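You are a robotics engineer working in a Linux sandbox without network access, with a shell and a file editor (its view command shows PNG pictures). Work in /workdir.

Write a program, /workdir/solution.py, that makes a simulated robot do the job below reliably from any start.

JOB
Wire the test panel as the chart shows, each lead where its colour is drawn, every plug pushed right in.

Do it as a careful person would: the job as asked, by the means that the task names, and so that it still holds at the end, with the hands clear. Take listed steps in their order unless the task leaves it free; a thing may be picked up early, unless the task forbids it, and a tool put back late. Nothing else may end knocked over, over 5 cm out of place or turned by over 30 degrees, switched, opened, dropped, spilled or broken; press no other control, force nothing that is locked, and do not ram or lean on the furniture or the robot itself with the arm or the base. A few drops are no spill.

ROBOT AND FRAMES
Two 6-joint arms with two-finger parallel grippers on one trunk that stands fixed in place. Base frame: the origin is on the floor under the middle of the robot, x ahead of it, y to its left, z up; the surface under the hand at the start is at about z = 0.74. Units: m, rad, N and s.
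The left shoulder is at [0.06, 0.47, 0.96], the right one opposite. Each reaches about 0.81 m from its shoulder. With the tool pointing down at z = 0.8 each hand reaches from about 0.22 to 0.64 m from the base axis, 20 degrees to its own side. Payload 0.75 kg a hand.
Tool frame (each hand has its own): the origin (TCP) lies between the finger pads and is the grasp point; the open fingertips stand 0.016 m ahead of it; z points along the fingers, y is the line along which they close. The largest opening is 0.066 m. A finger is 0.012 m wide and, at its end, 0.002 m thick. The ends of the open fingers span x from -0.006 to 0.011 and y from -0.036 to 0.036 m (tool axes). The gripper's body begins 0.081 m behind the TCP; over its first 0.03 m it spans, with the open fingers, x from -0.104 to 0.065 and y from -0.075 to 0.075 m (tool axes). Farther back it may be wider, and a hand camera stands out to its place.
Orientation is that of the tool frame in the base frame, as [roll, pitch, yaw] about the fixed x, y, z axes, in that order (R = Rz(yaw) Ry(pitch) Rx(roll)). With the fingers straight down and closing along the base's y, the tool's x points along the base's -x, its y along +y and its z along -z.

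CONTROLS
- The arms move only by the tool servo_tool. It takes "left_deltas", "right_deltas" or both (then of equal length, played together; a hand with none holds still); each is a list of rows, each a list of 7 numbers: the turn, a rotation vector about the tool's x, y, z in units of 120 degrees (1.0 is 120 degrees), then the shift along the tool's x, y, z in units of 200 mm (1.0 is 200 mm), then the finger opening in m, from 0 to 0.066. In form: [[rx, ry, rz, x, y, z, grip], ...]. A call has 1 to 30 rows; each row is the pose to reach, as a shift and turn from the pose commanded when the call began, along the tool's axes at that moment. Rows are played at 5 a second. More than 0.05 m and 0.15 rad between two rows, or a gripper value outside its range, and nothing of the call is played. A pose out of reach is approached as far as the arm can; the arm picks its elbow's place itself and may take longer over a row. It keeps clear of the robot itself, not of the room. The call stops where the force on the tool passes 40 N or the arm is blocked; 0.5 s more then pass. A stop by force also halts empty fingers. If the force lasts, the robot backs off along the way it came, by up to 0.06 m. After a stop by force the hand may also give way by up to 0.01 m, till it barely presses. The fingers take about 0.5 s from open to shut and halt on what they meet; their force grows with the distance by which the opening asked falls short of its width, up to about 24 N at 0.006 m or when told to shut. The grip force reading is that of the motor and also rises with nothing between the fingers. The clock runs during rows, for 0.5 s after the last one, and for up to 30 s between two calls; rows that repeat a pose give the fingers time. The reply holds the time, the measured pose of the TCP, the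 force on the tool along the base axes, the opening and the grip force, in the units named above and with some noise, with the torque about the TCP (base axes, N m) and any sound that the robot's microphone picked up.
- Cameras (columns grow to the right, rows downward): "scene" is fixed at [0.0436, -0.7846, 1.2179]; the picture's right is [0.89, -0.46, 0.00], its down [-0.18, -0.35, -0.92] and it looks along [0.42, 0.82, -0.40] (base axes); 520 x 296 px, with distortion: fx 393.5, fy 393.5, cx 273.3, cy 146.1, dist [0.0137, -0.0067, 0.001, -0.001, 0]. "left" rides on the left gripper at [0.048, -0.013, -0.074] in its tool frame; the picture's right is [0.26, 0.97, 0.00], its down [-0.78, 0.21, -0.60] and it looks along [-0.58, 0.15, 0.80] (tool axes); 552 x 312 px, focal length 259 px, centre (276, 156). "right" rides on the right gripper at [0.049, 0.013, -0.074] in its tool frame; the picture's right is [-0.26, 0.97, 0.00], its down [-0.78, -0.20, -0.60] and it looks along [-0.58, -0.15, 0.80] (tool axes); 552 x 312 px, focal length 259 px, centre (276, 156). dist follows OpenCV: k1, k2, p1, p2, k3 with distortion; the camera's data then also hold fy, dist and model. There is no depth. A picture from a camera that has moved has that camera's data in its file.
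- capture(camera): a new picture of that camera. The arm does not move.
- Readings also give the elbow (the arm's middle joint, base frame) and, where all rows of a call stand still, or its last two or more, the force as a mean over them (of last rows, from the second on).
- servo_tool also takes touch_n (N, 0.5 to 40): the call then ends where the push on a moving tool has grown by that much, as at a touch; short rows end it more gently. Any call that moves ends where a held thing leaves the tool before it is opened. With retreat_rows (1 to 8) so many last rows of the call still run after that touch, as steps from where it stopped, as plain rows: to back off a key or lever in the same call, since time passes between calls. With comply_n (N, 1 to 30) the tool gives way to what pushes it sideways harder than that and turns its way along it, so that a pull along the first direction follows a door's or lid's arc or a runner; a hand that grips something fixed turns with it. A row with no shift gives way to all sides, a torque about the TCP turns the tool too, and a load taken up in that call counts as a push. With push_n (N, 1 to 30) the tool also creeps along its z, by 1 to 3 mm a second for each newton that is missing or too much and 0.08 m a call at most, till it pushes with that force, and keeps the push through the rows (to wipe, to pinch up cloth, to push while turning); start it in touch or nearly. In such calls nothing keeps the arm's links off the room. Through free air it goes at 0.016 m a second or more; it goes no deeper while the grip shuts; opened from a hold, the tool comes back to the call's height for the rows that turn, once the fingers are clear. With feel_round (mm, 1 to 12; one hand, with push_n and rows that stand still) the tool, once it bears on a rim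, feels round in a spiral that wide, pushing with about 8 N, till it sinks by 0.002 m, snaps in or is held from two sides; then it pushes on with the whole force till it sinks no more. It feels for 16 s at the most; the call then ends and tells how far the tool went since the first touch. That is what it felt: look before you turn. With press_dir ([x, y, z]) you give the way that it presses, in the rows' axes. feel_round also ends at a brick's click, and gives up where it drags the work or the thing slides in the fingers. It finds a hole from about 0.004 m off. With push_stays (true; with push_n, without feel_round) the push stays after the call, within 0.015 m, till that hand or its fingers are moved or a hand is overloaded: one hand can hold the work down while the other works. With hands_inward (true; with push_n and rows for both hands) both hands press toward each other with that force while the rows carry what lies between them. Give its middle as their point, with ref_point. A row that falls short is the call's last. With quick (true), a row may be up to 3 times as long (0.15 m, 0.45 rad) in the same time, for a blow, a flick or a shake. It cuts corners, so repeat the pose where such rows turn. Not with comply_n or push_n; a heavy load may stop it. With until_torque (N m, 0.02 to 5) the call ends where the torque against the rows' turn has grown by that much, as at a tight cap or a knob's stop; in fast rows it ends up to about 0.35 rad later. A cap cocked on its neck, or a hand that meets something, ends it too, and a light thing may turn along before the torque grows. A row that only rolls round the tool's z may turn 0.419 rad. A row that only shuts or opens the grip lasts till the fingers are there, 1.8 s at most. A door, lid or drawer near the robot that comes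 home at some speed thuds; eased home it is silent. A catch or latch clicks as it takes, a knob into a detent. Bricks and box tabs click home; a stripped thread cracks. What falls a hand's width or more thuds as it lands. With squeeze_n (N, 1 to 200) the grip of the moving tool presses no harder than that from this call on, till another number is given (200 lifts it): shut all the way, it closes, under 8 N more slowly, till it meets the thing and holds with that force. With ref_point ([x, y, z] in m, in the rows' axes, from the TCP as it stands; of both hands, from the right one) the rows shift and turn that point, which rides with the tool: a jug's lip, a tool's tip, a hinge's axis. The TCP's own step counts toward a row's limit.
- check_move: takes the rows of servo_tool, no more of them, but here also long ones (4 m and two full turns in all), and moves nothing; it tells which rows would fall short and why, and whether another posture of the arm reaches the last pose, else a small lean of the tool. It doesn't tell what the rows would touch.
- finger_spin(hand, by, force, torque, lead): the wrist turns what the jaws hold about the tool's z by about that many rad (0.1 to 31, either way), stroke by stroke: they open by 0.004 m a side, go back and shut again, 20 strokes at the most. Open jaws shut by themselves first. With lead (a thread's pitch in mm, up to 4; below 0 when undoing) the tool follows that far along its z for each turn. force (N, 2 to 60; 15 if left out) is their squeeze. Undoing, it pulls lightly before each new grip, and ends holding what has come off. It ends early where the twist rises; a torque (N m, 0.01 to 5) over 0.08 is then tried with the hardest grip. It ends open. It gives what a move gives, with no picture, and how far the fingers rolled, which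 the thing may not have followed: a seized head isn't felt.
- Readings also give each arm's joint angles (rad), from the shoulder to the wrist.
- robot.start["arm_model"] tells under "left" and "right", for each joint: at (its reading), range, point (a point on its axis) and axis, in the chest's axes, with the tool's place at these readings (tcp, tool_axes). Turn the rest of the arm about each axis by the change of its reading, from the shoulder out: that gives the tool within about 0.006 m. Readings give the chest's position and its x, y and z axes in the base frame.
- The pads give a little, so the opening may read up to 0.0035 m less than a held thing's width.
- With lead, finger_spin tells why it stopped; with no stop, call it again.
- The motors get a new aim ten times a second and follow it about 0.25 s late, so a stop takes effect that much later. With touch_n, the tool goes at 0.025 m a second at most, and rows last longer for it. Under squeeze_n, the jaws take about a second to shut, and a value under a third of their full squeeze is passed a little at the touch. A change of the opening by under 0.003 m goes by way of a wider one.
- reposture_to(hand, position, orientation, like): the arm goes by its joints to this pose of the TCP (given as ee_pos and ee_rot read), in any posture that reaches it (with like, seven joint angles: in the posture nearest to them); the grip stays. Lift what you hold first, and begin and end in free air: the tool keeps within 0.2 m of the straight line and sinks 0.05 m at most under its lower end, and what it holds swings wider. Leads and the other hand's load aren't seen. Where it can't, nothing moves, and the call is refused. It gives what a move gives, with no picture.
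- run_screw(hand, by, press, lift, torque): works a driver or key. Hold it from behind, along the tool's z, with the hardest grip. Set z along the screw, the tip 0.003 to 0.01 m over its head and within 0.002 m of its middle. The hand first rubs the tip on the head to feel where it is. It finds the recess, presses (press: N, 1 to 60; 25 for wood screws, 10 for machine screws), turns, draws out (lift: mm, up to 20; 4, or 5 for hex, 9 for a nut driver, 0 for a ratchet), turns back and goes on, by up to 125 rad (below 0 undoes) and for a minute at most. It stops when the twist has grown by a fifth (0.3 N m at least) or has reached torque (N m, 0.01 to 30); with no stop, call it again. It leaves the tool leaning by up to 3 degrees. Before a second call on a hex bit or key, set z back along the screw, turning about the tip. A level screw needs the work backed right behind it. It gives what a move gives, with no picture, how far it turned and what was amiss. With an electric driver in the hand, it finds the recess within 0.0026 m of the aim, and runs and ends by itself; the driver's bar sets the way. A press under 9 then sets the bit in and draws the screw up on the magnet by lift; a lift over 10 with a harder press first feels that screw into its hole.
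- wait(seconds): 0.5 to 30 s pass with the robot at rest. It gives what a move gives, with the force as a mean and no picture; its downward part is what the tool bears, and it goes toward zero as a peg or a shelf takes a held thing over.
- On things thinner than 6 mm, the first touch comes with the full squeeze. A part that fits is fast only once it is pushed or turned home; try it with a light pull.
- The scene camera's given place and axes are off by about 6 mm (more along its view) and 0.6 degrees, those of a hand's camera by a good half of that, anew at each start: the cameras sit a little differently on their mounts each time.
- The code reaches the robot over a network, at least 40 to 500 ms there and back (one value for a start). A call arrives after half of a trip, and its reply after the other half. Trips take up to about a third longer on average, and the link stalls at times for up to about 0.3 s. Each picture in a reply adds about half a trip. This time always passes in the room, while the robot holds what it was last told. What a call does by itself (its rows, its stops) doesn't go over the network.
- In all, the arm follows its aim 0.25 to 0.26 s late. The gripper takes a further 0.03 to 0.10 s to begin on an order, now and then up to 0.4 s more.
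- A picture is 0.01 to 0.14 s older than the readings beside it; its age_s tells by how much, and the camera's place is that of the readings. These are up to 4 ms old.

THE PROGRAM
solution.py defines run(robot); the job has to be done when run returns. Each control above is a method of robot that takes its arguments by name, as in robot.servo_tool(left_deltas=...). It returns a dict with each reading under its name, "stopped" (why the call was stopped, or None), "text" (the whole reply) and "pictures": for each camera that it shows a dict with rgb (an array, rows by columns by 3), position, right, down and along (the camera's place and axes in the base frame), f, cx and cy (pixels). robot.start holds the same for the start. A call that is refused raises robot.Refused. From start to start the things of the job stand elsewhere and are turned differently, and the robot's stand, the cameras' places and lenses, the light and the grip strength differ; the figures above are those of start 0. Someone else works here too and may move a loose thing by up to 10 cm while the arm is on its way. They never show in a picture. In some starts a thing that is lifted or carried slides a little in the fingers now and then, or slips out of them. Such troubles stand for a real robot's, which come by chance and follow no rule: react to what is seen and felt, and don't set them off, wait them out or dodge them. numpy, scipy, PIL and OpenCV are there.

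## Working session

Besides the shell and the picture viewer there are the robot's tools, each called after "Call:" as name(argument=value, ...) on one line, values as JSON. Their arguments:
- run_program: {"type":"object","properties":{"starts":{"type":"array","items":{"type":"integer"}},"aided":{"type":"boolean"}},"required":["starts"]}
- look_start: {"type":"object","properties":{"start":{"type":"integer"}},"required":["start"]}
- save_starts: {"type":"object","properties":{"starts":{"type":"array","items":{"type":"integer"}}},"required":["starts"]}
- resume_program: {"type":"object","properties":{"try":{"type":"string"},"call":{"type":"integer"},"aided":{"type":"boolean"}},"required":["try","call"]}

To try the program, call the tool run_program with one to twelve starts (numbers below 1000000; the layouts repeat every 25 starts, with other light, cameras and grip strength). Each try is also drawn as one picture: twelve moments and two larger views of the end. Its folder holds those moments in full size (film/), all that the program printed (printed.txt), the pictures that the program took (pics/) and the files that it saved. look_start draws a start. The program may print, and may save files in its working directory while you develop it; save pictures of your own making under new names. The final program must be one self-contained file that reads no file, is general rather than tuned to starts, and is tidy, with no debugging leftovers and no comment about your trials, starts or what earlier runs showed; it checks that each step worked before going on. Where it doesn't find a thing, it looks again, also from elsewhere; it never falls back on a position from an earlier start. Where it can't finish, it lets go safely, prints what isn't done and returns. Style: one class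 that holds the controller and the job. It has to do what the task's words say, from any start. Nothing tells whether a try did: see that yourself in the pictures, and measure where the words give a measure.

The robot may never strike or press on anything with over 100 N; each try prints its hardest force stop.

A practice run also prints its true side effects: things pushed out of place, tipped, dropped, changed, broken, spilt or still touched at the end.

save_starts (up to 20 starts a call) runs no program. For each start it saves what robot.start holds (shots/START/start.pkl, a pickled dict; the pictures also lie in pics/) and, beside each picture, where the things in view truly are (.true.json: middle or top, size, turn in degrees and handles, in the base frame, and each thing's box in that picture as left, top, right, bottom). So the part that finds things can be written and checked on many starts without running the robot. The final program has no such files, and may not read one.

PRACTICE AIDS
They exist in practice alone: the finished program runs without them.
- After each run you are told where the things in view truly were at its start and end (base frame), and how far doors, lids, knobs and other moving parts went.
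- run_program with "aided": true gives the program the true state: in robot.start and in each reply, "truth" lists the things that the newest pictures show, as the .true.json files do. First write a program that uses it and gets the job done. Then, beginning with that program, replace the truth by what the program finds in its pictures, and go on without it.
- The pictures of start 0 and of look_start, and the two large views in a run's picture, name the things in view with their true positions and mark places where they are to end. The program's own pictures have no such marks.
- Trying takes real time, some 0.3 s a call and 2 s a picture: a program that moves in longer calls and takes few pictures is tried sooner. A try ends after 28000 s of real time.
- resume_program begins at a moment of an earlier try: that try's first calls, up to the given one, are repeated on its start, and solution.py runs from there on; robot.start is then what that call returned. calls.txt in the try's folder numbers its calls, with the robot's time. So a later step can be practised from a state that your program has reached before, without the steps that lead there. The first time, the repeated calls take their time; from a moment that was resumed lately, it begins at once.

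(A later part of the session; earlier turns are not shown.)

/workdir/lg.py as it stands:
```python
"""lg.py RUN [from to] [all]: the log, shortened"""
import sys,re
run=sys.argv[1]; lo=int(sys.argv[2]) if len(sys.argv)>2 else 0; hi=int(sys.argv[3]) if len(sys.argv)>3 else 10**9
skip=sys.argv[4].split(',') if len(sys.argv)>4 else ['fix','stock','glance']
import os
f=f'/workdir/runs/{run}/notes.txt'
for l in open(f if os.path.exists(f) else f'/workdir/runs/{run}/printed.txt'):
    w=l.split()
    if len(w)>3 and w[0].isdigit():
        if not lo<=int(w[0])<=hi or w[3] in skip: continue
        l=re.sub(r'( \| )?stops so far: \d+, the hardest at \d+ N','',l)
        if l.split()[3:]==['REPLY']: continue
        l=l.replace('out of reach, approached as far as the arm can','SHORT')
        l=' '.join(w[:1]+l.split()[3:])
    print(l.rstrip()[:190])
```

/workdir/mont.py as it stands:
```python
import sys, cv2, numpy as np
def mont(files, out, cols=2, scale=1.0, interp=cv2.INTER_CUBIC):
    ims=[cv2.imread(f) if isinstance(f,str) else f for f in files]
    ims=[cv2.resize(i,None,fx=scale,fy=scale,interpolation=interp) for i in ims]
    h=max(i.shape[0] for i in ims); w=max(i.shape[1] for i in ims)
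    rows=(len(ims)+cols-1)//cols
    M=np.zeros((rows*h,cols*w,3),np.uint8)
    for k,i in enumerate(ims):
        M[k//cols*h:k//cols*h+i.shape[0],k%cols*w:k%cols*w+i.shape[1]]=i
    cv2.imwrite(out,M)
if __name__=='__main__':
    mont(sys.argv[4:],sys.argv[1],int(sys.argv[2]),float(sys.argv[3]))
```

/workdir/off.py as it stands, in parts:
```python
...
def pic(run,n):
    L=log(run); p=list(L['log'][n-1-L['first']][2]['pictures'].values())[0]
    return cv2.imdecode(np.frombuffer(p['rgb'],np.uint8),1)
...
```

Call:
run_program(starts=[1,5,7,10,23,9,19,3,16,17,4,14], aided=true)

```text
start 1: the program ran to its end; ended at 1269 s after 692 calls; force stops 0; side effects: none; picture: runs/041_start1/film.png
truly, at the start (base frame, m): red test lead middle [0.37, -0.336, 0.754]; red test plug middle [0.35, -0.24, 0.757], turned -97.0 degrees; red test plug middle [0.39, -0.24, 0.757], turned -86.0 degrees; orange test lead middle [0.45, 0.276, 0.754]; orange test plug middle [0.43, 0.18, 0.757], turned -96.0 degrees; orange test plug middle [0.47, 0.18, 0.757], turned -84.0 degrees; yellow test lead middle [0.292, -0.066, 0.754]; yellow test plug middle [0.272, 0.03, 0.757], turned -72.0 degrees; yellow test plug middle [0.312, 0.03, 0.757], turned -106.0 degrees; black test lead middle [0.53, -0.336, 0.754]; black test plug middle [0.51, -0.24, 0.757], turned -106.0 degrees; black test plug middle [0.55, -0.24, 0.757], turned -57.0 degrees; pink test lead middle [0.29, 0.276, 0.754]; pink test plug middle [0.27, 0.18, 0.757], turned -116.0 degrees; pink test plug middle [0.31, 0.18, 0.757], turned -57.0 degrees; blue test lead middle [0.53, 0.276, 0.754]
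truly, at the end (base frame, m): red test lead middle [0.548, 0.019, 0.836]; red test plug middle [0.495, -0.011, 0.803], turned -165.0 degrees; red test plug middle [0.496, 0.046, 0.803], turned 82.0 degrees; orange test lead middle [0.546, -0.083, 0.828]; orange test plug middle [0.496, -0.049, 0.803], turned -26.0 degrees; orange test plug middle [0.495, -0.106, 0.803], turned 85.0 degrees; yellow test lead middle [0.466, -0.131, 0.89]; yellow test plug middle [0.439, -0.144, 0.804], turned 27.0 degrees; yellow test plug middle [0.495, -0.144, 0.803], turned -113.0 degrees; black test lead middle [0.509, 0.073, 0.872]; black test plug middle [0.44, 0.084, 0.803], turned -149.0 degrees; black test plug middle [0.495, 0.084, 0.803], turned 85.0 degrees; pink test lead middle [0.405, -0.023, 0.839]; pink test plug middle [0.383, -0.106, 0.803], turned 111.0 degrees; pink test plug middle [0.439, 0.046, 0.803], turned -22.0 degrees; blue test lead middle [0.453, -0.077, 0.837]
All leads are plugged in as the chart shows.
SEATED 18 troubles 0 calls 692 cpu 231

start 5: the program ran to its end; ended at 1641 s after 904 calls; force stops 3, the hardest at 40 N; side effects: none; picture: runs/041_start5/film.png
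truly, at the start (base frame, m): red test lead middle [0.37, -0.336, 0.754]; red test plug middle [0.35, -0.24, 0.757], turned -97.0 degrees; red test plug middle [0.39, -0.24, 0.757], turned -86.0 degrees; orange test lead middle [0.45, 0.276, 0.754]; orange test plug middle [0.43, 0.18, 0.757], turned -96.0 degrees; orange test plug middle [0.47, 0.18, 0.757], turned -84.0 degrees; yellow test lead middle [0.292, -0.066, 0.754]; yellow test plug middle [0.272, 0.03, 0.757], turned -72.0 degrees; yellow test plug middle [0.312, 0.03, 0.757], turned -106.0 degrees; black test lead middle [0.53, -0.336, 0.754]; black test plug middle [0.51, -0.24, 0.757], turned -106.0 degrees; black test plug middle [0.55, -0.24, 0.757], turned -57.0 degrees; pink test lead middle [0.29, 0.276, 0.754]; pink test plug middle [0.27, 0.18, 0.757], turned -116.0 degrees; pink test plug middle [0.31, 0.18, 0.757], turned -57.0 degrees; blue test lead middle [0.53, 0.276, 0.754]
truly, at the end (base frame, m): red test lead middle [0.52, 0.047, 0.837]; red test plug middle [0.472, 0.006, 0.804], turned -157.0 degrees; red test plug middle [0.463, 0.062, 0.803], turned 146.0 degrees; orange test lead middle [0.534, -0.057, 0.83]; orange test plug middle [0.477, -0.032, 0.803], turned -6.0 degrees; orange test plug middle [0.485, -0.088, 0.803], turned 84.0 degrees; yellow test lead middle [0.464, -0.155, 0.867]; yellow test plug middle [0.436, -0.134, 0.803], turned 35.0 degrees; yellow test plug middle [0.491, -0.126, 0.803], turned -141.0 degrees; black test lead middle [0.464, 0.096, 0.819]; black test plug middle [0.402, 0.091, 0.803], turned -143.0 degrees; black test plug middle [0.458, 0.099, 0.803], turned -116.0 degrees; pink test lead middle [0.428, -0.035, 0.826]; pink test plug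 middle [0.408, 0.054, 0.803], turned -11.0 degrees; pink test plug middle [0.375, -0.105, 0.803], turned 117.0 degrees; blue test lead middle [0.438, -0.065, 0.832]
All leads are plugged in as the chart shows.
SEATED 18 troubles 4 calls 904 cpu 312

start 7: the program ran to its end; ended at 1940 s after 947 calls; force stops 1, the hardest at 40 N; side effects: none; picture: runs/041_start7/film.png
truly, at the start (base frame, m): red test lead middle [0.37, -0.336, 0.754]; red test plug middle [0.35, -0.24, 0.757], turned -97.0 degrees; red test plug middle [0.39, -0.24, 0.757], turned -86.0 degrees; orange test lead middle [0.45, 0.276, 0.754]; orange test plug middle [0.43, 0.18, 0.757], turned -96.0 degrees; orange test plug middle [0.47, 0.18, 0.757], turned -84.0 degrees; yellow test lead middle [0.292, -0.066, 0.754]; yellow test plug middle [0.272, 0.03, 0.757], turned -72.0 degrees; yellow test plug middle [0.312, 0.03, 0.757], turned -106.0 degrees; black test lead middle [0.53, -0.336, 0.754]; black test plug middle [0.51, -0.24, 0.757], turned -106.0 degrees; black test plug middle [0.55, -0.24, 0.757], turned -57.0 degrees; pink test lead middle [0.29, 0.276, 0.754]; pink test plug middle [0.27, 0.18, 0.757], turned -116.0 degrees; pink test plug middle [0.31, 0.18, 0.757], turned -57.0 degrees; blue test lead middle [0.53, 0.276, 0.754]
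truly, at the end (base frame, m): red test lead middle [0.531, 0.03, 0.842]; red test plug middle [0.476, 0.001, 0.803], turned -165.0 degrees; red test plug middle [0.478, 0.058, 0.803], turned 119.0 degrees; orange test lead middle [0.525, -0.071, 0.83]; orange test plug middle [0.474, -0.037, 0.803], turned -23.0 degrees; orange test plug middle [0.472, -0.094, 0.803], turned 76.0 degrees; yellow test lead middle [0.445, -0.105, 0.886]; yellow test plug middle [0.415, -0.129, 0.803], turned 35.0 degrees; yellow test plug middle [0.471, -0.132, 0.803], turned -160.0 degrees; black test lead middle [0.491, 0.065, 0.849]; black test plug middle [0.424, 0.098, 0.803], turned -154.0 degrees; black test plug middle [0.48, 0.096, 0.803], turned 77.0 degrees; pink test lead middle [0.423, -0.015, 0.84]; pink test plug middle [0.36, -0.089, 0.803], turned 119.0 degrees; pink test plug middle [0.422, 0.06, 0.803], turned -81.0 degrees; blue test lead middle [0.366, -0.04, 0.858]
All leads are plugged in as the chart shows.
SEATED 18 troubles 5 calls 947 cpu 305

start 10: the program ran to its end; ended at 1501 s after 750 calls; force stops 0; side effects: none; picture: runs/041_start10/film.png
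truly, at the start (base frame, m): red test lead middle [0.37, -0.336, 0.754]; red test plug middle [0.35, -0.24, 0.757], turned -97.0 degrees; red test plug middle [0.39, -0.24, 0.757], turned -86.0 degrees; orange test lead middle [0.45, 0.276, 0.754]; orange test plug middle [0.43, 0.18, 0.757], turned -96.0 degrees; orange test plug middle [0.47, 0.18, 0.757], turned -84.0 degrees; yellow test lead middle [0.292, -0.066, 0.754]; yellow test plug middle [0.312, 0.03, 0.757], turned -106.0 degrees; black test lead middle [0.53, -0.336, 0.754]; black test plug middle [0.51, -0.24, 0.757], turned -106.0 degrees; black test plug middle [0.55, -0.24, 0.757], turned -57.0 degrees; pink test lead middle [0.29, 0.276, 0.754]; pink test plug middle [0.27, 0.18, 0.757], turned -116.0 degrees; pink test plug middle [0.31, 0.18, 0.757], turned -57.0 degrees; blue test lead middle [0.53, 0.276, 0.754]; blue test plug middle [0.51, 0.18, 0.757], turned -116.0 degrees
truly, at the end (base frame, m): red test lead middle [0.513, 0.033, 0.886]; red test plug middle [0.496, 0.046, 0.803], turned 65.0 degrees; red test plug middle [0.496, -0.011, 0.803], turned -159.0 degrees; orange test lead middle [0.547, -0.081, 0.829]; orange test plug middle [0.495, -0.049, 0.803], turned -24.0 degrees; orange test plug middle [0.495, -0.106, 0.803], turned 82.0 degrees; yellow test lead middle [0.477, -0.116, 0.885]; yellow test plug middle [0.439, -0.143, 0.803], turned 40.0 degrees; yellow test plug middle [0.495, -0.144, 0.803], turned -146.0 degrees; black test lead middle [0.511, 0.067, 0.866]; black test plug middle [0.44, 0.085, 0.803], turned -152.0 degrees; black test plug middle [0.496, 0.084, 0.803], turned 88.0 degrees; pink test lead middle [0.402, -0.02, 0.819]; pink test plug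 middle [0.383, -0.105, 0.803], turned 126.0 degrees; pink test plug middle [0.44, 0.046, 0.803], turned -14.0 degrees; blue test lead middle [0.452, -0.075, 0.83]
All leads are plugged in as the chart shows.
SEATED 18 troubles 0 calls 750 cpu 246

start 23: the program ran to its end; ended at 1951 s after 1128 calls; force stops 6, the hardest at 40 N; side effects: blue lead a is still touched; blue lead b is still touched; blue lead is still touched; picture: runs/041_start23/film.png
truly, at the start (base frame, m): red test lead middle [0.37, -0.285, 0.754]; red test plug middle [0.35, -0.19, 0.757], turned -97.0 degrees; red test plug middle [0.39, -0.19, 0.757], turned -86.0 degrees; orange test lead middle [0.45, 0.326, 0.754]; orange test plug middle [0.43, 0.23, 0.757], turned -96.0 degrees; orange test plug middle [0.47, 0.23, 0.757], turned -84.0 degrees; yellow test lead middle [0.292, -0.016, 0.754]; yellow test plug middle [0.272, 0.08, 0.757], turned -72.0 degrees; yellow test plug middle [0.312, 0.08, 0.757], turned -106.0 degrees; black test lead middle [0.53, -0.286, 0.754]; black test plug middle [0.51, -0.19, 0.757], turned -106.0 degrees; black test plug middle [0.55, -0.19, 0.757], turned -57.0 degrees; pink test lead middle [0.29, 0.326, 0.754]; pink test plug middle [0.27, 0.23, 0.757], turned -116.0 degrees; pink test plug middle [0.31, 0.23, 0.757], turned -57.0 degrees; blue test lead middle [0.53, 0.326, 0.754]
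truly, at the end (base frame, m): red test lead middle [0.554, 0.08, 0.841]; red test plug middle [0.502, 0.044, 0.803], turned -154.0 degrees; red test plug middle [0.499, 0.101, 0.803], turned 101.0 degrees; orange test lead middle [0.436, -0.022, 0.874]; orange test plug middle [0.504, 0.007, 0.804], turned -15.0 degrees; orange test plug middle [0.394, -0.075, 0.799], turned 36.0 degrees; yellow test lead middle [0.478, -0.143, 0.845]; yellow test plug middle [0.452, -0.091, 0.803], turned 146.0 degrees; yellow test plug middle [0.508, -0.088, 0.803], turned -5.0 degrees; black test lead middle [0.505, 0.109, 0.865]; black test plug middle [0.442, 0.137, 0.803], turned -144.0 degrees; black test plug middle [0.497, 0.139, 0.803], turned 91.0 degrees; pink test lead middle [0.446, 0.012, 0.814]; pink test plug middle [0.443, 0.099, 0.803], turned 157.0 degrees; pink test plug middle [0.394, -0.056, 0.803], turned -25.0 degrees; blue test lead middle [0.407, -0.034, 0.855]
SEATED 15 troubles 16 calls 1128 cpu 348
aborted

start 9: the program ran to its end; ended at 1846 s after 1037 calls; force stops 11, the hardest at 40 N; side effects: pink lead a is still touched; pink lead b is still touched; pink lead is still touched; picture: runs/041_start9/film.png
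truly, at the start (base frame, m): red test lead middle [0.37, -0.236, 0.754]; red test plug middle [0.35, -0.14, 0.757], turned -97.0 degrees; red test plug middle [0.39, -0.14, 0.757], turned -86.0 degrees; orange test lead middle [0.45, 0.376, 0.754]; orange test plug middle [0.43, 0.28, 0.757], turned -96.0 degrees; orange test plug middle [0.47, 0.28, 0.757], turned -84.0 degrees; yellow test lead middle [0.292, 0.034, 0.754]; yellow test plug middle [0.272, 0.13, 0.757], turned -72.0 degrees; yellow test plug middle [0.312, 0.13, 0.757], turned -106.0 degrees; black test lead middle [0.53, -0.236, 0.754]; black test plug middle [0.51, -0.14, 0.757], turned -106.0 degrees; black test plug middle [0.55, -0.14, 0.757], turned -57.0 degrees; pink test lead middle [0.29, 0.376, 0.754]; pink test plug middle [0.27, 0.28, 0.757], turned -116.0 degrees; pink test plug middle [0.31, 0.28, 0.757], turned -57.0 degrees; blue test lead middle [0.53, 0.376, 0.754]
truly, at the end (base frame, m): red test lead middle [0.423, 0.135, 0.876]; red test plug middle [0.392, 0.138, 0.804], turned 80.0 degrees; red test plug middle [0.396, 0.081, 0.803], turned -141.0 degrees; orange test lead middle [0.454, 0.017, 0.833]; orange test plug middle [0.398, 0.043, 0.803], turned -9.0 degrees; orange test plug middle [0.402, -0.014, 0.803], turned 58.0 degrees; yellow test lead middle [0.375, -0.101, 0.831]; yellow test plug middle [0.348, -0.055, 0.803], turned 152.0 degrees; yellow test plug middle [0.404, -0.052, 0.803], turned -92.0 degrees; black test lead middle [0.354, 0.131, 0.814]; black test plug middle [0.334, 0.172, 0.803], turned 170.0 degrees; black test plug middle [0.389, 0.176, 0.803], turned 61.0 degrees; pink test lead middle [0.357, 0.023, 1.087]; pink test plug middle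 [0.355, 0.046, 0.935], turned -157.0 degrees; pink test plug middle [0.345, 0.021, 1.177], turned -13.0 degrees; blue test lead middle [0.355, 0.007, 0.854]
SEATED 16 troubles 16 calls 1037 cpu 362
aborted

start 19: the program ran to its end; ended at 1243 s after 704 calls; force stops 0; side effects: none; picture: runs/041_start19/film.png
truly, at the start (base frame, m): red test lead middle [0.42, -0.386, 0.754]; red test plug middle [0.4, -0.29, 0.757], turned -97.0 degrees; red test plug middle [0.44, -0.29, 0.757], turned -86.0 degrees; orange test lead middle [0.5, 0.226, 0.754]; orange test plug middle [0.48, 0.13, 0.757], turned -96.0 degrees; orange test plug middle [0.52, 0.13, 0.757], turned -84.0 degrees; yellow test lead middle [0.342, -0.116, 0.754]; yellow test plug middle [0.322, -0.02, 0.757], turned -72.0 degrees; yellow test plug middle [0.362, -0.02, 0.757], turned -106.0 degrees; black test lead middle [0.58, -0.386, 0.754]; black test plug middle [0.56, -0.29, 0.757], turned -106.0 degrees; black test plug middle [0.6, -0.29, 0.757], turned -57.0 degrees; pink test lead middle [0.34, 0.226, 0.754]; pink test plug middle [0.32, 0.13, 0.757], turned -116.0 degrees; pink test plug middle [0.36, 0.13, 0.757], turned -57.0 degrees; blue test lead middle [0.58, 0.226, 0.754]
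truly, at the end (base frame, m): red test lead middle [0.6, -0.03, 0.848]; red test plug middle [0.545, -0.004, 0.803], turned 136.0 degrees; orange test lead middle [0.591, -0.147, 0.831]; orange test plug middle [0.545, -0.099, 0.803], turned 34.0 degrees; yellow test lead middle [0.522, -0.144, 0.837]; yellow test plug middle [0.488, -0.194, 0.803], turned 177.0 degrees; black test lead middle [0.554, 0.011, 0.873]; black test plug middle [0.545, 0.034, 0.803], turned 116.0 degrees; pink test lead middle [0.473, -0.094, 0.821]; pink test plug middle [0.489, -0.004, 0.803], turned 159.0 degrees; pink test plug middle [0.432, -0.156, 0.803], turned -50.0 degrees; blue test lead middle [0.502, -0.127, 0.841]; blue test plug middle [0.489, -0.042, 0.803], turned -6.0 degrees; blue test plug middle [0.432, -0.194, 0.803], turned 103.0 degrees; green test lead middle [0.473, -0.041, 0.88]; white test lead middle [0.501, -0.063, 0.832]
All leads are plugged in as the chart shows.
SEATED 18 troubles 0 calls 704 cpu 259

start 3: the program ran to its end; ended at 1746 s after 894 calls; force stops 5, the hardest at 40 N; side effects: none; picture: runs/041_start3/film.png
truly, at the start (base frame, m): red test lead middle [0.42, -0.336, 0.754]; red test plug middle [0.4, -0.24, 0.757], turned -97.0 degrees; red test plug middle [0.44, -0.24, 0.757], turned -86.0 degrees; orange test lead middle [0.5, 0.276, 0.754]; orange test plug middle [0.48, 0.18, 0.757], turned -96.0 degrees; orange test plug middle [0.52, 0.18, 0.757], turned -84.0 degrees; yellow test lead middle [0.342, -0.066, 0.754]; yellow test plug middle [0.322, 0.03, 0.757], turned -72.0 degrees; yellow test plug middle [0.362, 0.03, 0.757], turned -106.0 degrees; black test lead middle [0.58, -0.336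, 0.754]; black test plug middle [0.56, -0.24, 0.757], turned -106.0 degrees; black test plug middle [0.6, -0.24, 0.757], turned -57.0 degrees; pink test lead middle [0.34, 0.276, 0.754]; pink test plug middle [0.32, 0.18, 0.757], turned -116.0 degrees; pink test plug middle [0.36, 0.18, 0.757], turned -57.0 degrees; blue test lead middle [0.58, 0.276, 0.754]
truly, at the end (base frame, m): red test lead middle [0.586, -0.002, 0.854]; red test plug middle [0.528, -0.028, 0.803], turned -173.0 degrees; red test plug middle [0.537, 0.028, 0.803], turned 141.0 degrees; orange test lead middle [0.572, -0.108, 0.837]; orange test plug middle [0.523, -0.066, 0.803], turned -22.0 degrees; orange test plug middle [0.514, -0.122, 0.803], turned 20.0 degrees; yellow test lead middle [0.482, -0.114, 0.819]; yellow test plug middle [0.509, -0.159, 0.804], turned -163.0 degrees; black test lead middle [0.549, 0.087, 0.879]; black test plug middle [0.487, 0.074, 0.803], turned -156.0 degrees; black test plug middle [0.542, 0.066, 0.803], turned 101.0 degrees; pink test lead middle [0.44, -0.027, 0.826]; pink test plug middle [0.404, -0.105, 0.803], turned 110.0 degrees; pink test plug middle [0.481, 0.037, 0.803], turned -18.0 degrees; blue test lead middle [0.464, -0.077, 0.875]; blue test plug middle [0.398, -0.143, 0.803], turned 114.0 degrees
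All leads are plugged in as the chart shows.
SEATED 18 troubles 4 calls 894 cpu 364

start 16: the program ran to its end; ended at 1775 s after 980 calls; force stops 3, the hardest at 40 N; side effects: green lead a is still touched; pink lead is still touched; picture: runs/041_start16/film.png
truly, at the start (base frame, m): red test lead middle [0.42, -0.286, 0.754]; red test plug middle [0.4, -0.19, 0.757], turned -97.0 degrees; red test plug middle [0.44, -0.19, 0.757], turned -86.0 degrees; orange test lead middle [0.5, 0.326, 0.754]; orange test plug middle [0.48, 0.23, 0.757], turned -96.0 degrees; orange test plug middle [0.52, 0.23, 0.757], turned -84.0 degrees; yellow test lead middle [0.342, -0.016, 0.754]; yellow test plug middle [0.322, 0.08, 0.757], turned -72.0 degrees; yellow test plug middle [0.362, 0.08, 0.757], turned -106.0 degrees; black test lead middle [0.58, -0.286, 0.754]; black test plug middle [0.56, -0.19, 0.757], turned -106.0 degrees; black test plug middle [0.6, -0.19, 0.757], turned -57.0 degrees; pink test lead middle [0.34, 0.326, 0.754]; pink test plug middle [0.32, 0.23, 0.757], turned -116.0 degrees; pink test plug middle [0.36, 0.23, 0.757], turned -57.0 degrees; blue test lead middle [0.58, 0.326, 0.754]
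truly, at the end (base frame, m): red test lead middle [0.588, 0.076, 0.856]; red test plug middle [0.534, 0.041, 0.803], turned -155.0 degrees; red test plug middle [0.537, 0.098, 0.803], turned 153.0 degrees; orange test lead middle [0.584, -0.033, 0.833]; orange test plug middle [0.532, 0.003, 0.803], turned -29.0 degrees; orange test plug middle [0.529, -0.054, 0.804], turned 41.0 degrees; yellow test lead middle [0.493, -0.062, 0.82]; yellow test plug middle [0.526, -0.092, 0.803], turned -118.0 degrees; yellow test plug middle [0.47, -0.089, 0.803], turned 26.0 degrees; black test lead middle [0.518, 0.088, 0.819]; black test plug middle [0.483, 0.139, 0.803], turned 62.0 degrees; black test plug middle [0.539, 0.136, 0.803], turned 125.0 degrees; pink test lead middle [0.483, 0.01, 0.824]; pink test plug middle [0.481, 0.101, 0.803], turned 174.0 degrees; pink test plug middle [0.417, -0.048, 0.803], turned -35.0 degrees; blue test lead middle [0.486, -0.029, 0.846]
SEATED 16 troubles 16 calls 980 cpu 310
aborted

start 17: the program ran to its end; ended at 1450 s after 721 calls; force stops 1, the hardest at 40 N; side effects: none; picture: runs/041_start17/film.png
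truly, at the start (base frame, m): red test lead middle [0.42, -0.286, 0.754]; red test plug middle [0.4, -0.19, 0.757], turned -97.0 degrees; red test plug middle [0.44, -0.19, 0.757], turned -86.0 degrees; orange test lead middle [0.5, 0.326, 0.754]; orange test plug middle [0.48, 0.23, 0.757], turned -96.0 degrees; orange test plug middle [0.52, 0.23, 0.757], turned -84.0 degrees; yellow test lead middle [0.342, -0.016, 0.754]; yellow test plug middle [0.322, 0.08, 0.757], turned -72.0 degrees; yellow test plug middle [0.362, 0.08, 0.757], turned -106.0 degrees; black test lead middle [0.58, -0.286, 0.754]; black test plug middle [0.56, -0.19, 0.757], turned -106.0 degrees; black test plug middle [0.6, -0.19, 0.757], turned -57.0 degrees; pink test lead middle [0.34, 0.326, 0.754]; pink test plug middle [0.32, 0.23, 0.757], turned -116.0 degrees; pink test plug middle [0.36, 0.23, 0.757], turned -57.0 degrees; blue test lead middle [0.58, 0.326, 0.754]
truly, at the end (base frame, m): red test lead middle [0.597, 0.076, 0.858]; red test plug middle [0.545, 0.039, 0.803], turned -143.0 degrees; red test plug middle [0.545, 0.096, 0.803], turned 142.0 degrees; orange test lead middle [0.598, -0.03, 0.832]; orange test plug middle [0.544, 0.001, 0.803], turned -17.0 degrees; orange test plug middle [0.544, -0.056, 0.803], turned 56.0 degrees; yellow test lead middle [0.51, -0.066, 0.82]; yellow test plug middle [0.544, -0.094, 0.803], turned -110.0 degrees; yellow test plug middle [0.488, -0.094, 0.803], turned 47.0 degrees; black test lead middle [0.525, 0.085, 0.821]; black test plug middle [0.489, 0.135, 0.803], turned 68.0 degrees; black test plug middle [0.545, 0.134, 0.803], turned 124.0 degrees; pink test lead middle [0.488, 0.002, 0.839]; pink test plug middle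 [0.489, 0.097, 0.803], turned 160.0 degrees; blue test lead middle [0.502, -0.031, 0.853]; blue test plug middle [0.432, -0.093, 0.803], turned -20.0 degrees
All leads are plugged in as the chart shows.
SEATED 18 troubles 1 calls 721 cpu 240

start 4: the program ran to its end; ended at 1355 s after 723 calls; force stops 0; side effects: none; picture: runs/041_start4/film.png
truly, at the start (base frame, m): red test lead middle [0.42, -0.236, 0.754]; red test plug middle [0.4, -0.14, 0.757], turned -97.0 degrees; red test plug middle [0.44, -0.14, 0.757], turned -86.0 degrees; orange test lead middle [0.5, 0.376, 0.754]; orange test plug middle [0.48, 0.28, 0.757], turned -96.0 degrees; orange test plug middle [0.52, 0.28, 0.757], turned -84.0 degrees; yellow test lead middle [0.342, 0.034, 0.754]; yellow test plug middle [0.322, 0.13, 0.757], turned -72.0 degrees; yellow test plug middle [0.362, 0.13, 0.757], turned -106.0 degrees; black test lead middle [0.58, -0.236, 0.754]; black test plug middle [0.56, -0.14, 0.757], turned -106.0 degrees; black test plug middle [0.6, -0.14, 0.757], turned -57.0 degrees; pink test lead middle [0.34, 0.376, 0.754]; pink test plug middle [0.32, 0.28, 0.757], turned -116.0 degrees; pink test plug middle [0.36, 0.28, 0.757], turned -57.0 degrees; blue test lead middle [0.58, 0.376, 0.754]
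truly, at the end (base frame, m): red test lead middle [0.583, 0.082, 0.838]; red test plug middle [0.546, 0.089, 0.803], turned 73.0 degrees; red test plug middle [0.546, 0.146, 0.803], turned 126.0 degrees; orange test lead middle [0.6, 0.019, 0.833]; orange test plug middle [0.546, 0.051, 0.803], turned -21.0 degrees; orange test plug middle [0.546, -0.006, 0.803], turned 50.0 degrees; yellow test lead middle [0.507, -0.089, 0.834]; yellow test plug middle [0.49, -0.044, 0.803], turned 143.0 degrees; yellow test plug middle [0.546, -0.044, 0.803], turned -87.0 degrees; black test lead middle [0.51, 0.136, 0.817]; black test plug middle [0.49, 0.184, 0.803], turned 83.0 degrees; black test plug middle [0.546, 0.184, 0.803], turned 46.0 degrees; pink test lead middle [0.5, 0.055, 0.824]; pink test plug middle [0.49, 0.146, 0.803], turned -4.0 degrees; pink test plug middle [0.434, -0.006, 0.803], turned 66.0 degrees; blue test lead middle [0.506, 0.024, 0.843]
All leads are plugged in as the chart shows.
SEATED 18 troubles 0 calls 723 cpu 252

start 14: the program ran to its end; ended at 1713 s after 889 calls; force stops 0; side effects: none; picture: runs/041_start14/film.png
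truly, at the start (base frame, m): red test lead middle [0.42, -0.235, 0.754]; red test plug middle [0.4, -0.14, 0.757], turned -97.0 degrees; red test plug middle [0.44, -0.14, 0.757], turned -86.0 degrees; orange test lead middle [0.499, 0.376, 0.754]; orange test plug middle [0.48, 0.28, 0.757], turned -96.0 degrees; orange test plug middle [0.52, 0.28, 0.757], turned -84.0 degrees; yellow test lead middle [0.342, 0.034, 0.754]; yellow test plug middle [0.322, 0.13, 0.757], turned -72.0 degrees; yellow test plug middle [0.362, 0.13, 0.757], turned -106.0 degrees; black test lead middle [0.58, -0.236, 0.754]; black test plug middle [0.56, -0.14, 0.757], turned -106.0 degrees; black test plug middle [0.6, -0.14, 0.757], turned -57.0 degrees; pink test lead middle [0.34, 0.376, 0.754]; pink test plug middle [0.32, 0.28, 0.757], turned -116.0 degrees; pink test plug middle [0.36, 0.28, 0.757], turned -57.0 degrees; blue test lead middle [0.58, 0.376, 0.754]
truly, at the end (base frame, m): red test lead middle [0.556, 0.08, 0.815]; red test plug middle [0.544, 0.09, 0.803], turned 86.0 degrees; red test plug middle [0.544, 0.147, 0.803], turned 137.0 degrees; orange test lead middle [0.599, 0.023, 0.834]; orange test plug middle [0.544, 0.052, 0.803], turned -11.0 degrees; orange test plug middle [0.544, -0.005, 0.803], turned 42.0 degrees; yellow test lead middle [0.511, -0.091, 0.833]; yellow test plug middle [0.488, -0.043, 0.803], turned 141.0 degrees; yellow test plug middle [0.544, -0.043, 0.803], turned -85.0 degrees; pink test lead middle [0.505, 0.056, 0.841]; pink test plug middle [0.488, 0.147, 0.803], turned -16.0 degrees; pink test plug middle [0.432, -0.005, 0.803], turned 68.0 degrees; blue test lead middle [0.503, 0.025, 0.844]; blue test plug middle [0.488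, 0.109, 0.803], turned 0.0 degrees; blue test plug middle [0.432, -0.043, 0.803], turned 103.0 degrees; green test lead middle [0.446, 0.107, 0.841]
SEATED 14 troubles 16 calls 889 cpu 314
aborted
```

```bash
cd /workdir; cat > sm.py <<'EOF'
"""sm.py RUN: troubles by start"""
import sys,glob,re
for f in sorted(glob.glob(f'/workdir/runs/{sys.argv[1]}_start*/notes.txt'),key=lambda f:int(re.search(r'start(\d+)',f).group(1))):
    out=[]; last=None; lead=''
    for l in open(f):
        w=l.split()
        if len(w)<4 or not w[0].isdigit(): continue
        t=' '.join(w[3:])
        if w[3]=='share': lead='<'+','.join(f'{a}{b[0].upper()}' for a,b in re.findall(r"(\d+): '(\w+)'",t))+'>'; continue
        s=None
        if w[3]=='TROUBLE': s=t[8:].replace('a plug ','').replace('the ','')[:34]
        elif w[3]=='PANEL': s='PANEL'+t[11:].split(']')[0]+']'
        elif w[3] in('swept','other','lay'): s=w[3]
        elif w[3]=='REPLY' and 'heard' in t and 'snap' not in t: s=t.split('heard: ')[1][:12]
        if s:
            if s==last: out[-1]+='+'
            else: out.append(f'{lead} {w[0]} {s}'.strip()); lead=''
            last=s
    print('##',re.search(r'start(\d+)',f).group(1),'; '.join(out))
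EOF
python sm.py 041
```

```text
## 1 
## 3 <5R,12R> 101 lay+++; 181 did not come out; 200 lay++; 258 an arm was stopped+; 273 PANEL [-0.0174 -0.0085 0 -0.1338]; 284 lay; <3L,4R> 386 other; <11L,14R> 717 an arm was stopped
## 4 <1L,2L> 101 lay+; <11L,14R> 477 other
## 5 <0L,6L> 722 is not where it was seen; 742 lay; 743 pop | stoppe; 743 an arm was stopped; 748 lay; 783 other+; 827 did not go into its socket; 832 lay; 852 fingers missed a plug; 859 PANEL [-0.0203 0.0074 0 0.1445]
## 7 <11L,14R> 546 an arm was stopped; <7L,16R> 735 pop; 736 lay; 746 PANEL [-0.02 0.0143 0 -0.0394]; 746 lies where no hand can take it+; 770 pop; 782 is not where it was seen; 826 other+; 873 did not go into its socket
## 9 <0L,6L> 97 lay+; 134 is not where it was seen+; 161 pop; 196 lay; <7R,16L> 669 other; 689 an arm was stopped; 693 thud; 697 an arm was stopped++; 732 fingers missed a plug; 742 lies where no hand can take it; 749 PANEL [-0.0961 -0.0092 0 0.0379]; 751 lies where no hand can take it+; 780 an arm was stopped; <9L,15R> 906 other; 917 PANEL [-0.0017 -0.0016 0 0.0115]; <7L,16R> 958 lies where no hand can take it; 971 an arm was stopped; 983 is not where it was seen; 998 pop; 1012 is not where it was seen; 1034 fingers did not get round a plug
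## 10 <11L,14R> 511 other+
## 14 <1L,2L> 96 lay; 112 is not where it was seen; <0L,6L> 159 lies where no hand can take it+++; 197 is not where it was seen; 205 lies where no hand can take it+; 223 is not where it was seen; 237 lies where no hand can take it; <10R,13L> 520 is not where it was seen; <9L,15R> 727 swept; 730 other+; 759 has swung in fingers; <0L,6L> 830 lies where no hand can take it; 853 is not where it was seen; 863 lies where no hand can take it; 886 is not where it was seen
## 16 <0L,6L> 98 lay; <9R,15L> 714 swept; <3L,4R> 757 lies where no hand can take it++; 795 an arm was stopped; 813 is not where it was seen; 822 lies where no hand can take it; 833 is not where it was seen; 851 an arm was stopped; 863 lies where no hand can take it; <10R,13L> 871 PANEL [-0.0035 0.0008 0 -0.0279]; 885 is not where it was seen++; 933 did not come out; 945 is not where it was seen; 955 lies where no hand can take it; 977 an arm was stopped
## 17 <0L,6L> 97 lay; <7R,16L> 538 an arm was stopped
## 19 <3R,4R> 99 lay+
## 23 <7R,16L> 453 other+; <3L,4R> 728 lies where no hand can take it++; 767 did not come out; 783 lies where no hand can take it++; 816 pop; 819 an arm was stopped+; 831 thud; <8L,17R> 862 pop; 863 lay; 881 robot refused a step: it found no; 939 other+; 985 an arm was stopped; 993 PANEL [-0.0029 0.0007 0 -0.0157]; 998 an arm was stopped; 1017 fingers missed a plug; 1024 PANEL [0.0105 0.0017 0 0.0626]; 1048 robot refused a step: it found no; 1085 an arm was stopped; 1090 lay; 1125 an arm was stopped
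```

```bash
cd /workdir; for s in 1 5 7 16 23 9; do echo == $s; grep " inspect " runs/041_start$s/notes.txt | head -18 | awk '{$2="";$3="";$4="";print}' | sed -e 's/np.True_/T/g;s/np.False_/F/g' | grep T | cut -c1-120; done; grep -h " inspect " runs/041_start{1,4,10,17,19}/notes.txt | sed -E 's/.*inspect [0-9]+ \[([^]]*)\].*/\1/' | python -c "
import sys,numpy as np
a=[np.array(l.split(),float) for l in sys.stdin]; print(len(a), np.percentile([x.max() for x in a],[0,5,25,50,75]), [len(x) for x in a][::18])"
```

```text
== 1
688    3 [0.2428 0.6169 0.7353 0.3714] [F, T, T, F]
688    4 [0.45 0.2939 0.5802 0.2954] [F, T, T, F]
688    1 [0.4948 0.2212 0.5089 0.15] [F, T, F, F]
688    2 [0.8997 0.6309 0.417 0.362] [T, F, T, F]
688    0 [0.15 0.15 0.4862 0.15] [T, F, F, F]
688    6 [0.8036 0.5972 0.15 0.911] [T, F, F, F]
688    5 [0.0134 0.1335 0.15 0.8282] [F, T, F, F]
688    12 [0.2584 0.15 0.7549 0.2862] [F, F, T, F]
688    7 [0.6192 0.6131 0.15 0.15] [T, T, F, F]
688    16 [0.6064 0.15 0.7721 0.52] [F, F, T, F]
688    8 [0.5999 0.693 0.7135 0.15] [F, T, T, F]
688    17 [0.005 0.15 0.5095 0.5617] [F, F, T, T]
688    10 [0.445 0.2721 0.7281 0.5229] [F, T, T, T]
688    13 [0.5302 0.3734 0.15 0.15] [T, F, F, F]
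688    9 [0.7508 0.7711 0.8506 0.5409] [T, T, T, T]
688    15 [0.6211 0.15 0.15 0.2381] [T, F, F, T]
== 5
701    1 [0.5956 0.7363 0.4113 0.15] [T, T, F, F]
701    2 [0.9477 0.5318 0.4159 0.15] [T, T, F, F]
701    3 [0.3546 0.5036 0.5439 0.4496] [F, T, T, T]
701    4 [0.2749 0.5223 0.6416 0.4694] [F, F, T, T]
701    5 [0.8141 0.8809 0.15 0.8763] [F, F, F, T]
701    12 [0.2084 0.15 0.8175 0.4805] [F, F, T, F]
701    0 [0.15 0.15 0.4076 0.15] [T, F, F, F]
701    6 [0.7918 0.7541 0.15 0.6907] [T, F, F, F]
701    16 [0.6931 0.15 0.742 0.537] [F, F, T, F]
701    17 [0.0378 0.15 0.4997 0.5468] [F, F, T, T]
701    13 [0.5142 0.3651 0.15 0.15] [T, F, F, F]
701    9 [0.8548 0.8115 0.5638 0.7333] [F, F, T, F]
701    15 [0.9395 0.15 0.15 0.4769] [T, F, F, F]
== 7
720    2 [0.6025 0.6191 0.4669 0.2482] [T, F, F, F]
720    3 [0.3861 0.4252 0.8524 0.5117] [F, T, T, F]
720    4 [0.5042 0.5306 0.8193 0.7974] [F, F, T, T]
720    0 [0.7815 0.15 0.4284 0.15] [T, F, F, F]
720    6 [0.7204 0.5444 0.15 0.15] [T, F, F, F]
720    12 [0.1217 0.15 0.7617 0.6438] [F, F, T, T]
720    7 [0.421 0.2884 0.15 0.15] [T, F, F, F]
720    16 [0.6193 0.15 0.7798 0.4946] [F, F, T, F]
720    8 [0.6221 0.6741 0.7122 0.15] [T, T, T, F]
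720    17 [0.0449 0.15 0.4653 0.5558] [F, F, T, T]
720    13 [0.5328 0.4262 0.15 0.15] [T, F, F, F]
720    9 [0.7791 0.7358 0.8416 0.5482] [F, T, T, F]
720    15 [0.6228 0.15 0.15 0.5561] [T, F, F, F]
== 16
746    6 [0.5395 0.5046 0.15 0.6297] [T, F, F, F]
746    3 [0.15 0.15 0.2318 0.0396] [F, F, T, F]
746    12 [0.15 0.15 0.5307 0.7219] [F, F, T, T]
746    14 [0.6729 0.5388 0.15 0.6486] [T, F, F, F]
746    10 [0.5303 0.4372 0.627 0.7089] [F, F, T, T]
746    13 [0.15 0.4268 0.15 0.15] [T, F, F, F]
746    16 [0.15 0.15 0.7153 0.6513] [F, F, T, T]
746    8 [0.6823 0.14 0.5444 0.15] [T, F, F, F]
746    17 [0.15 0.15 0.5173 0.7037] [F, F, T, T]
746    9 [0.6858 0.6409 0.7684 0.7484] [F, F, T, T]
746    15 [0.4867 0.5967 0.15 0.6821] [F, T, F, F]
== 23
721    2 [0.5399 0.2836 0.2051 0.2901] [T, F, F, F]
721    3 [0.2316 0.1605 0.2564 0.149] [F, F, F, T]
721    4 [0.15 0.15 0.8298 0.8313] [F, F, T, F]
721    0 [0.9605 0.6288 0.5158 0.15] [T, F, F, F]
721    6 [0.9221 0.7209 0.9261 0.15] [T, F, F, F]
721    5 [0.15 0.15 0.15 0.79] [F, F, F, T]
721    12 [0.15 0.15 0.6583 0.3421] [F, F, T, F]
721    14 [0.5883 0.5514 0.15 0.15] [T, F, F, F]
721    16 [0.6702 0.15 0.784 0.568] [F, F, T, F]
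721    10 [0.15 0.15 0.3916 0.522] [F, F, T, T]
721    13 [0.4766 0.15 0.15 0.15] [T, T, F, F]
721    8 [0.5221 0.5907 0.5078 0.15] [F, F, T, F]
721    17 [0.15 0.15 0.3781 0.4488] [F, F, T, F]
721    9 [0.795 0.3793 0.815 0.664] [T, F, T, T]
721    15 [0.6093 0.235 0.15 0.15] [F, T, F, F]
== 9
953    0 [0.8735 0.3646 0.1352 0.15] [T, F, F, F]
953    6 [0.8244 0.7293 0.8031 0.15] [T, T, F, F]
953    2 [0.8548 0.15 0.2051 0.1295] [T, F, F, T]
953    3 [0.3603 0.15 0.5058 0.4647] [F, F, F, T]
953    4 [0.1631 0.15 0.8109 0.7318] [F, F, T, T]
953    5 [0.2923 0.15 0.15 0.8098] [F, F, F, T]
953    12 [0.1263 0.2352 0.7225 0.4411] [F, F, T, T]
953    11 [0.3893 0.4568 0.5976 0.4984] [F, F, T, T]
953    14 [0.3404 0.5336 0.15 0.5757] [F, F, F, T]
953    10 [0.5775 0.6431 0.6359 0.5255] [F, F, T, T]
953    13 [0.6868 0.4536 0.15 0.6269] [T, F, F, F]
953    8 [0.5119 0.5831 0.6308 0.15] [F, T, F, F]
953    17 [0.8006 0.6825 0.3812 0.4722] [F, F, T, T]
953    9 [0.7848 0.7071 0.6876 0.5958] [F, T, T, T]
953    15 [0.4392 0.7293 0.15 0.4165] [T, T, F, T]
90 [0.15     0.490855 0.56245  0.706    0.7917  ] [4, 4, 4, 4, 4]
```

View /workdir/runs/041_start1/film.png

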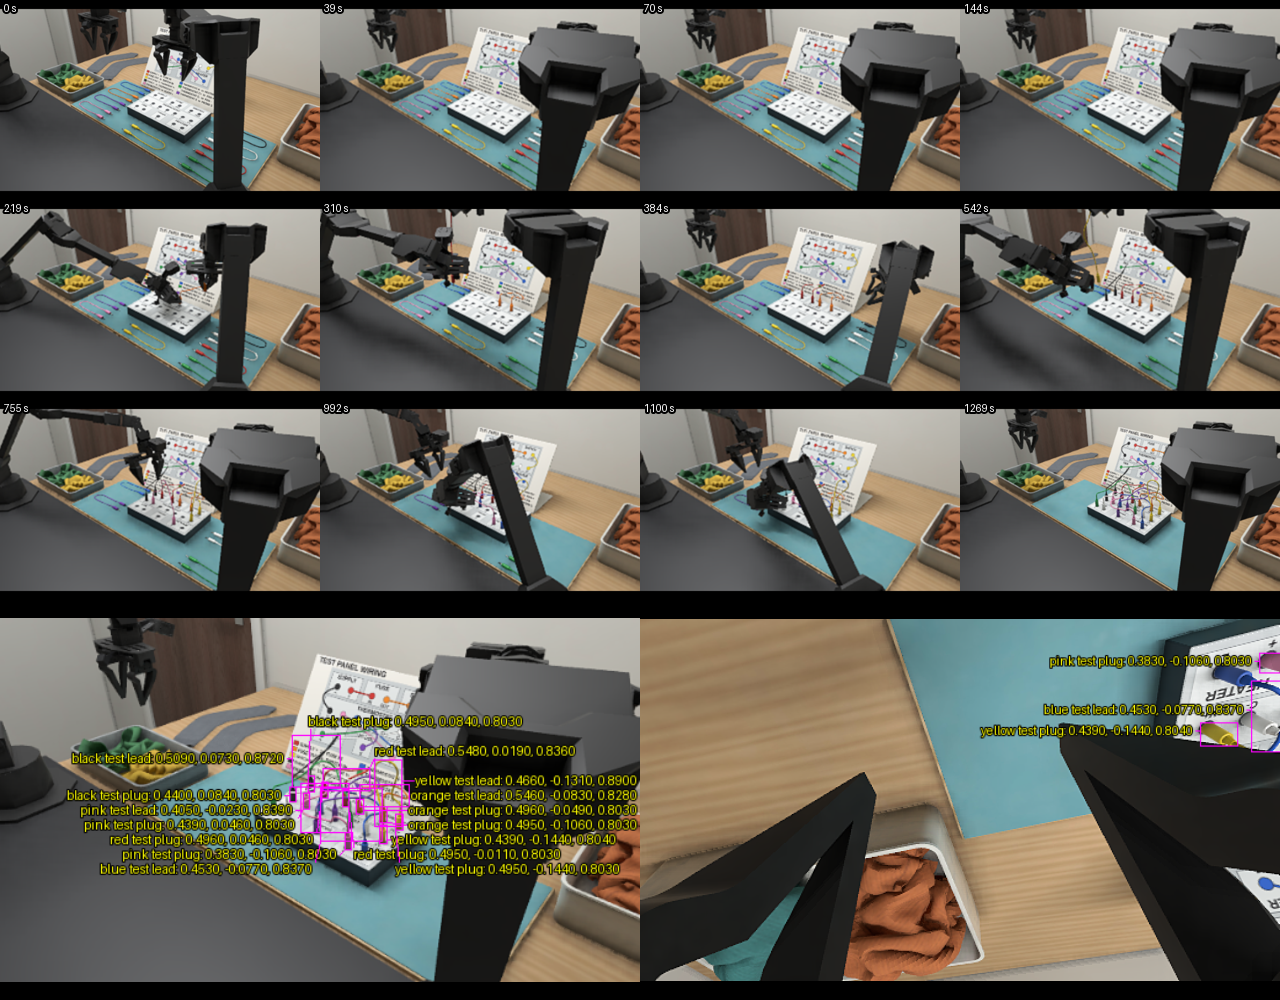

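```bash
cd /workdir; X=fix,stock,glance,flat,width,few,hover,hold,dip,push,plug,stereo,rub,found,in; for a in "3 690 722" "7 515 550" "17 505 542" "9 640 700"; do set -- $a; echo == $1; python lg.py 041_start$1 $2 $3 $X | cut -c1-130; done; python - <<'EOF'
from off import *
ims=[]
for s,n in ((3,717),(7,546),(17,538),(9,689)):
    for k in (1,2,3):
        im=pic(f'041_start{s}',n+k).copy(); cv2.putText(im,f'{s}:{n+k}',(4,16),0,0.55,(0,255,255),2); ims.append(cv2.resize(im,(520,296)))
mont(ims,'v/a.png',3,0.95)
EOF
```

```text
== 3
693 MARK (11, 14)
693 insert 11 left -60
712 REPLY heard: snap
716 MARK (11, 14)
716 insert 14 right 30
717 REPLY stopped in row 6 (left hand): the force on the tool passed its limit at 40 N (the readings are from after the stop); the
717 TROUBLE an arm was stopped
721 MARK (11, 14)
721 insert 14 right 20
== 7
541 REPLY heard: snap
545 MARK (11, 14)
545 insert 14 right 30
546 REPLY stopped in row 6 (left hand): the force on the tool passed its limit at 40 N (the readings are from after the stop); the
546 TROUBLE an arm was stopped
550 MARK (11, 14)
550 insert 14 right 25
== 17
505 air grasp right 1.575 45 0.3714 [0.666 0.4207 -0.616] 0.02431
515 MARK (7, 16)
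515 insert 7 right 60
533 REPLY heard: snap
537 MARK (7, 16)
537 insert 16 left -30
538 REPLY stopped in row 6 (right hand): the force on the tool passed its limit at 40 N (the readings are from after the stop); th
538 TROUBLE an arm was stopped
542 MARK (7, 16)
542 insert 16 left -25
== 9
640 MARK (7, 16)
640 insert 7 right 65
664 pull [0.9 0.5 -11.8] [-4.3, -5.3, -9.7]
669 other lookout
684 REPLY heard: snap
688 MARK (7, 16)
688 insert 16 left -30
689 REPLY stopped in row 6 (right hand): the force on the tool passed its limit at 40 N (the readings are from after the stop); th
689 TROUBLE an arm was stopped
693 REPLY heard: thud
696 REPLY stopped in row 3 (right hand): the force on the tool passed its limit at 40 N (the readings are from after the stop); th
696 an arm was stopped
696 MARK (7, 16)
697 REPLY stopped in row 6 (right hand): the force on the tool passed its limit at 40 N (the readings are from after the stop); th
697 TROUBLE an arm was stopped
```

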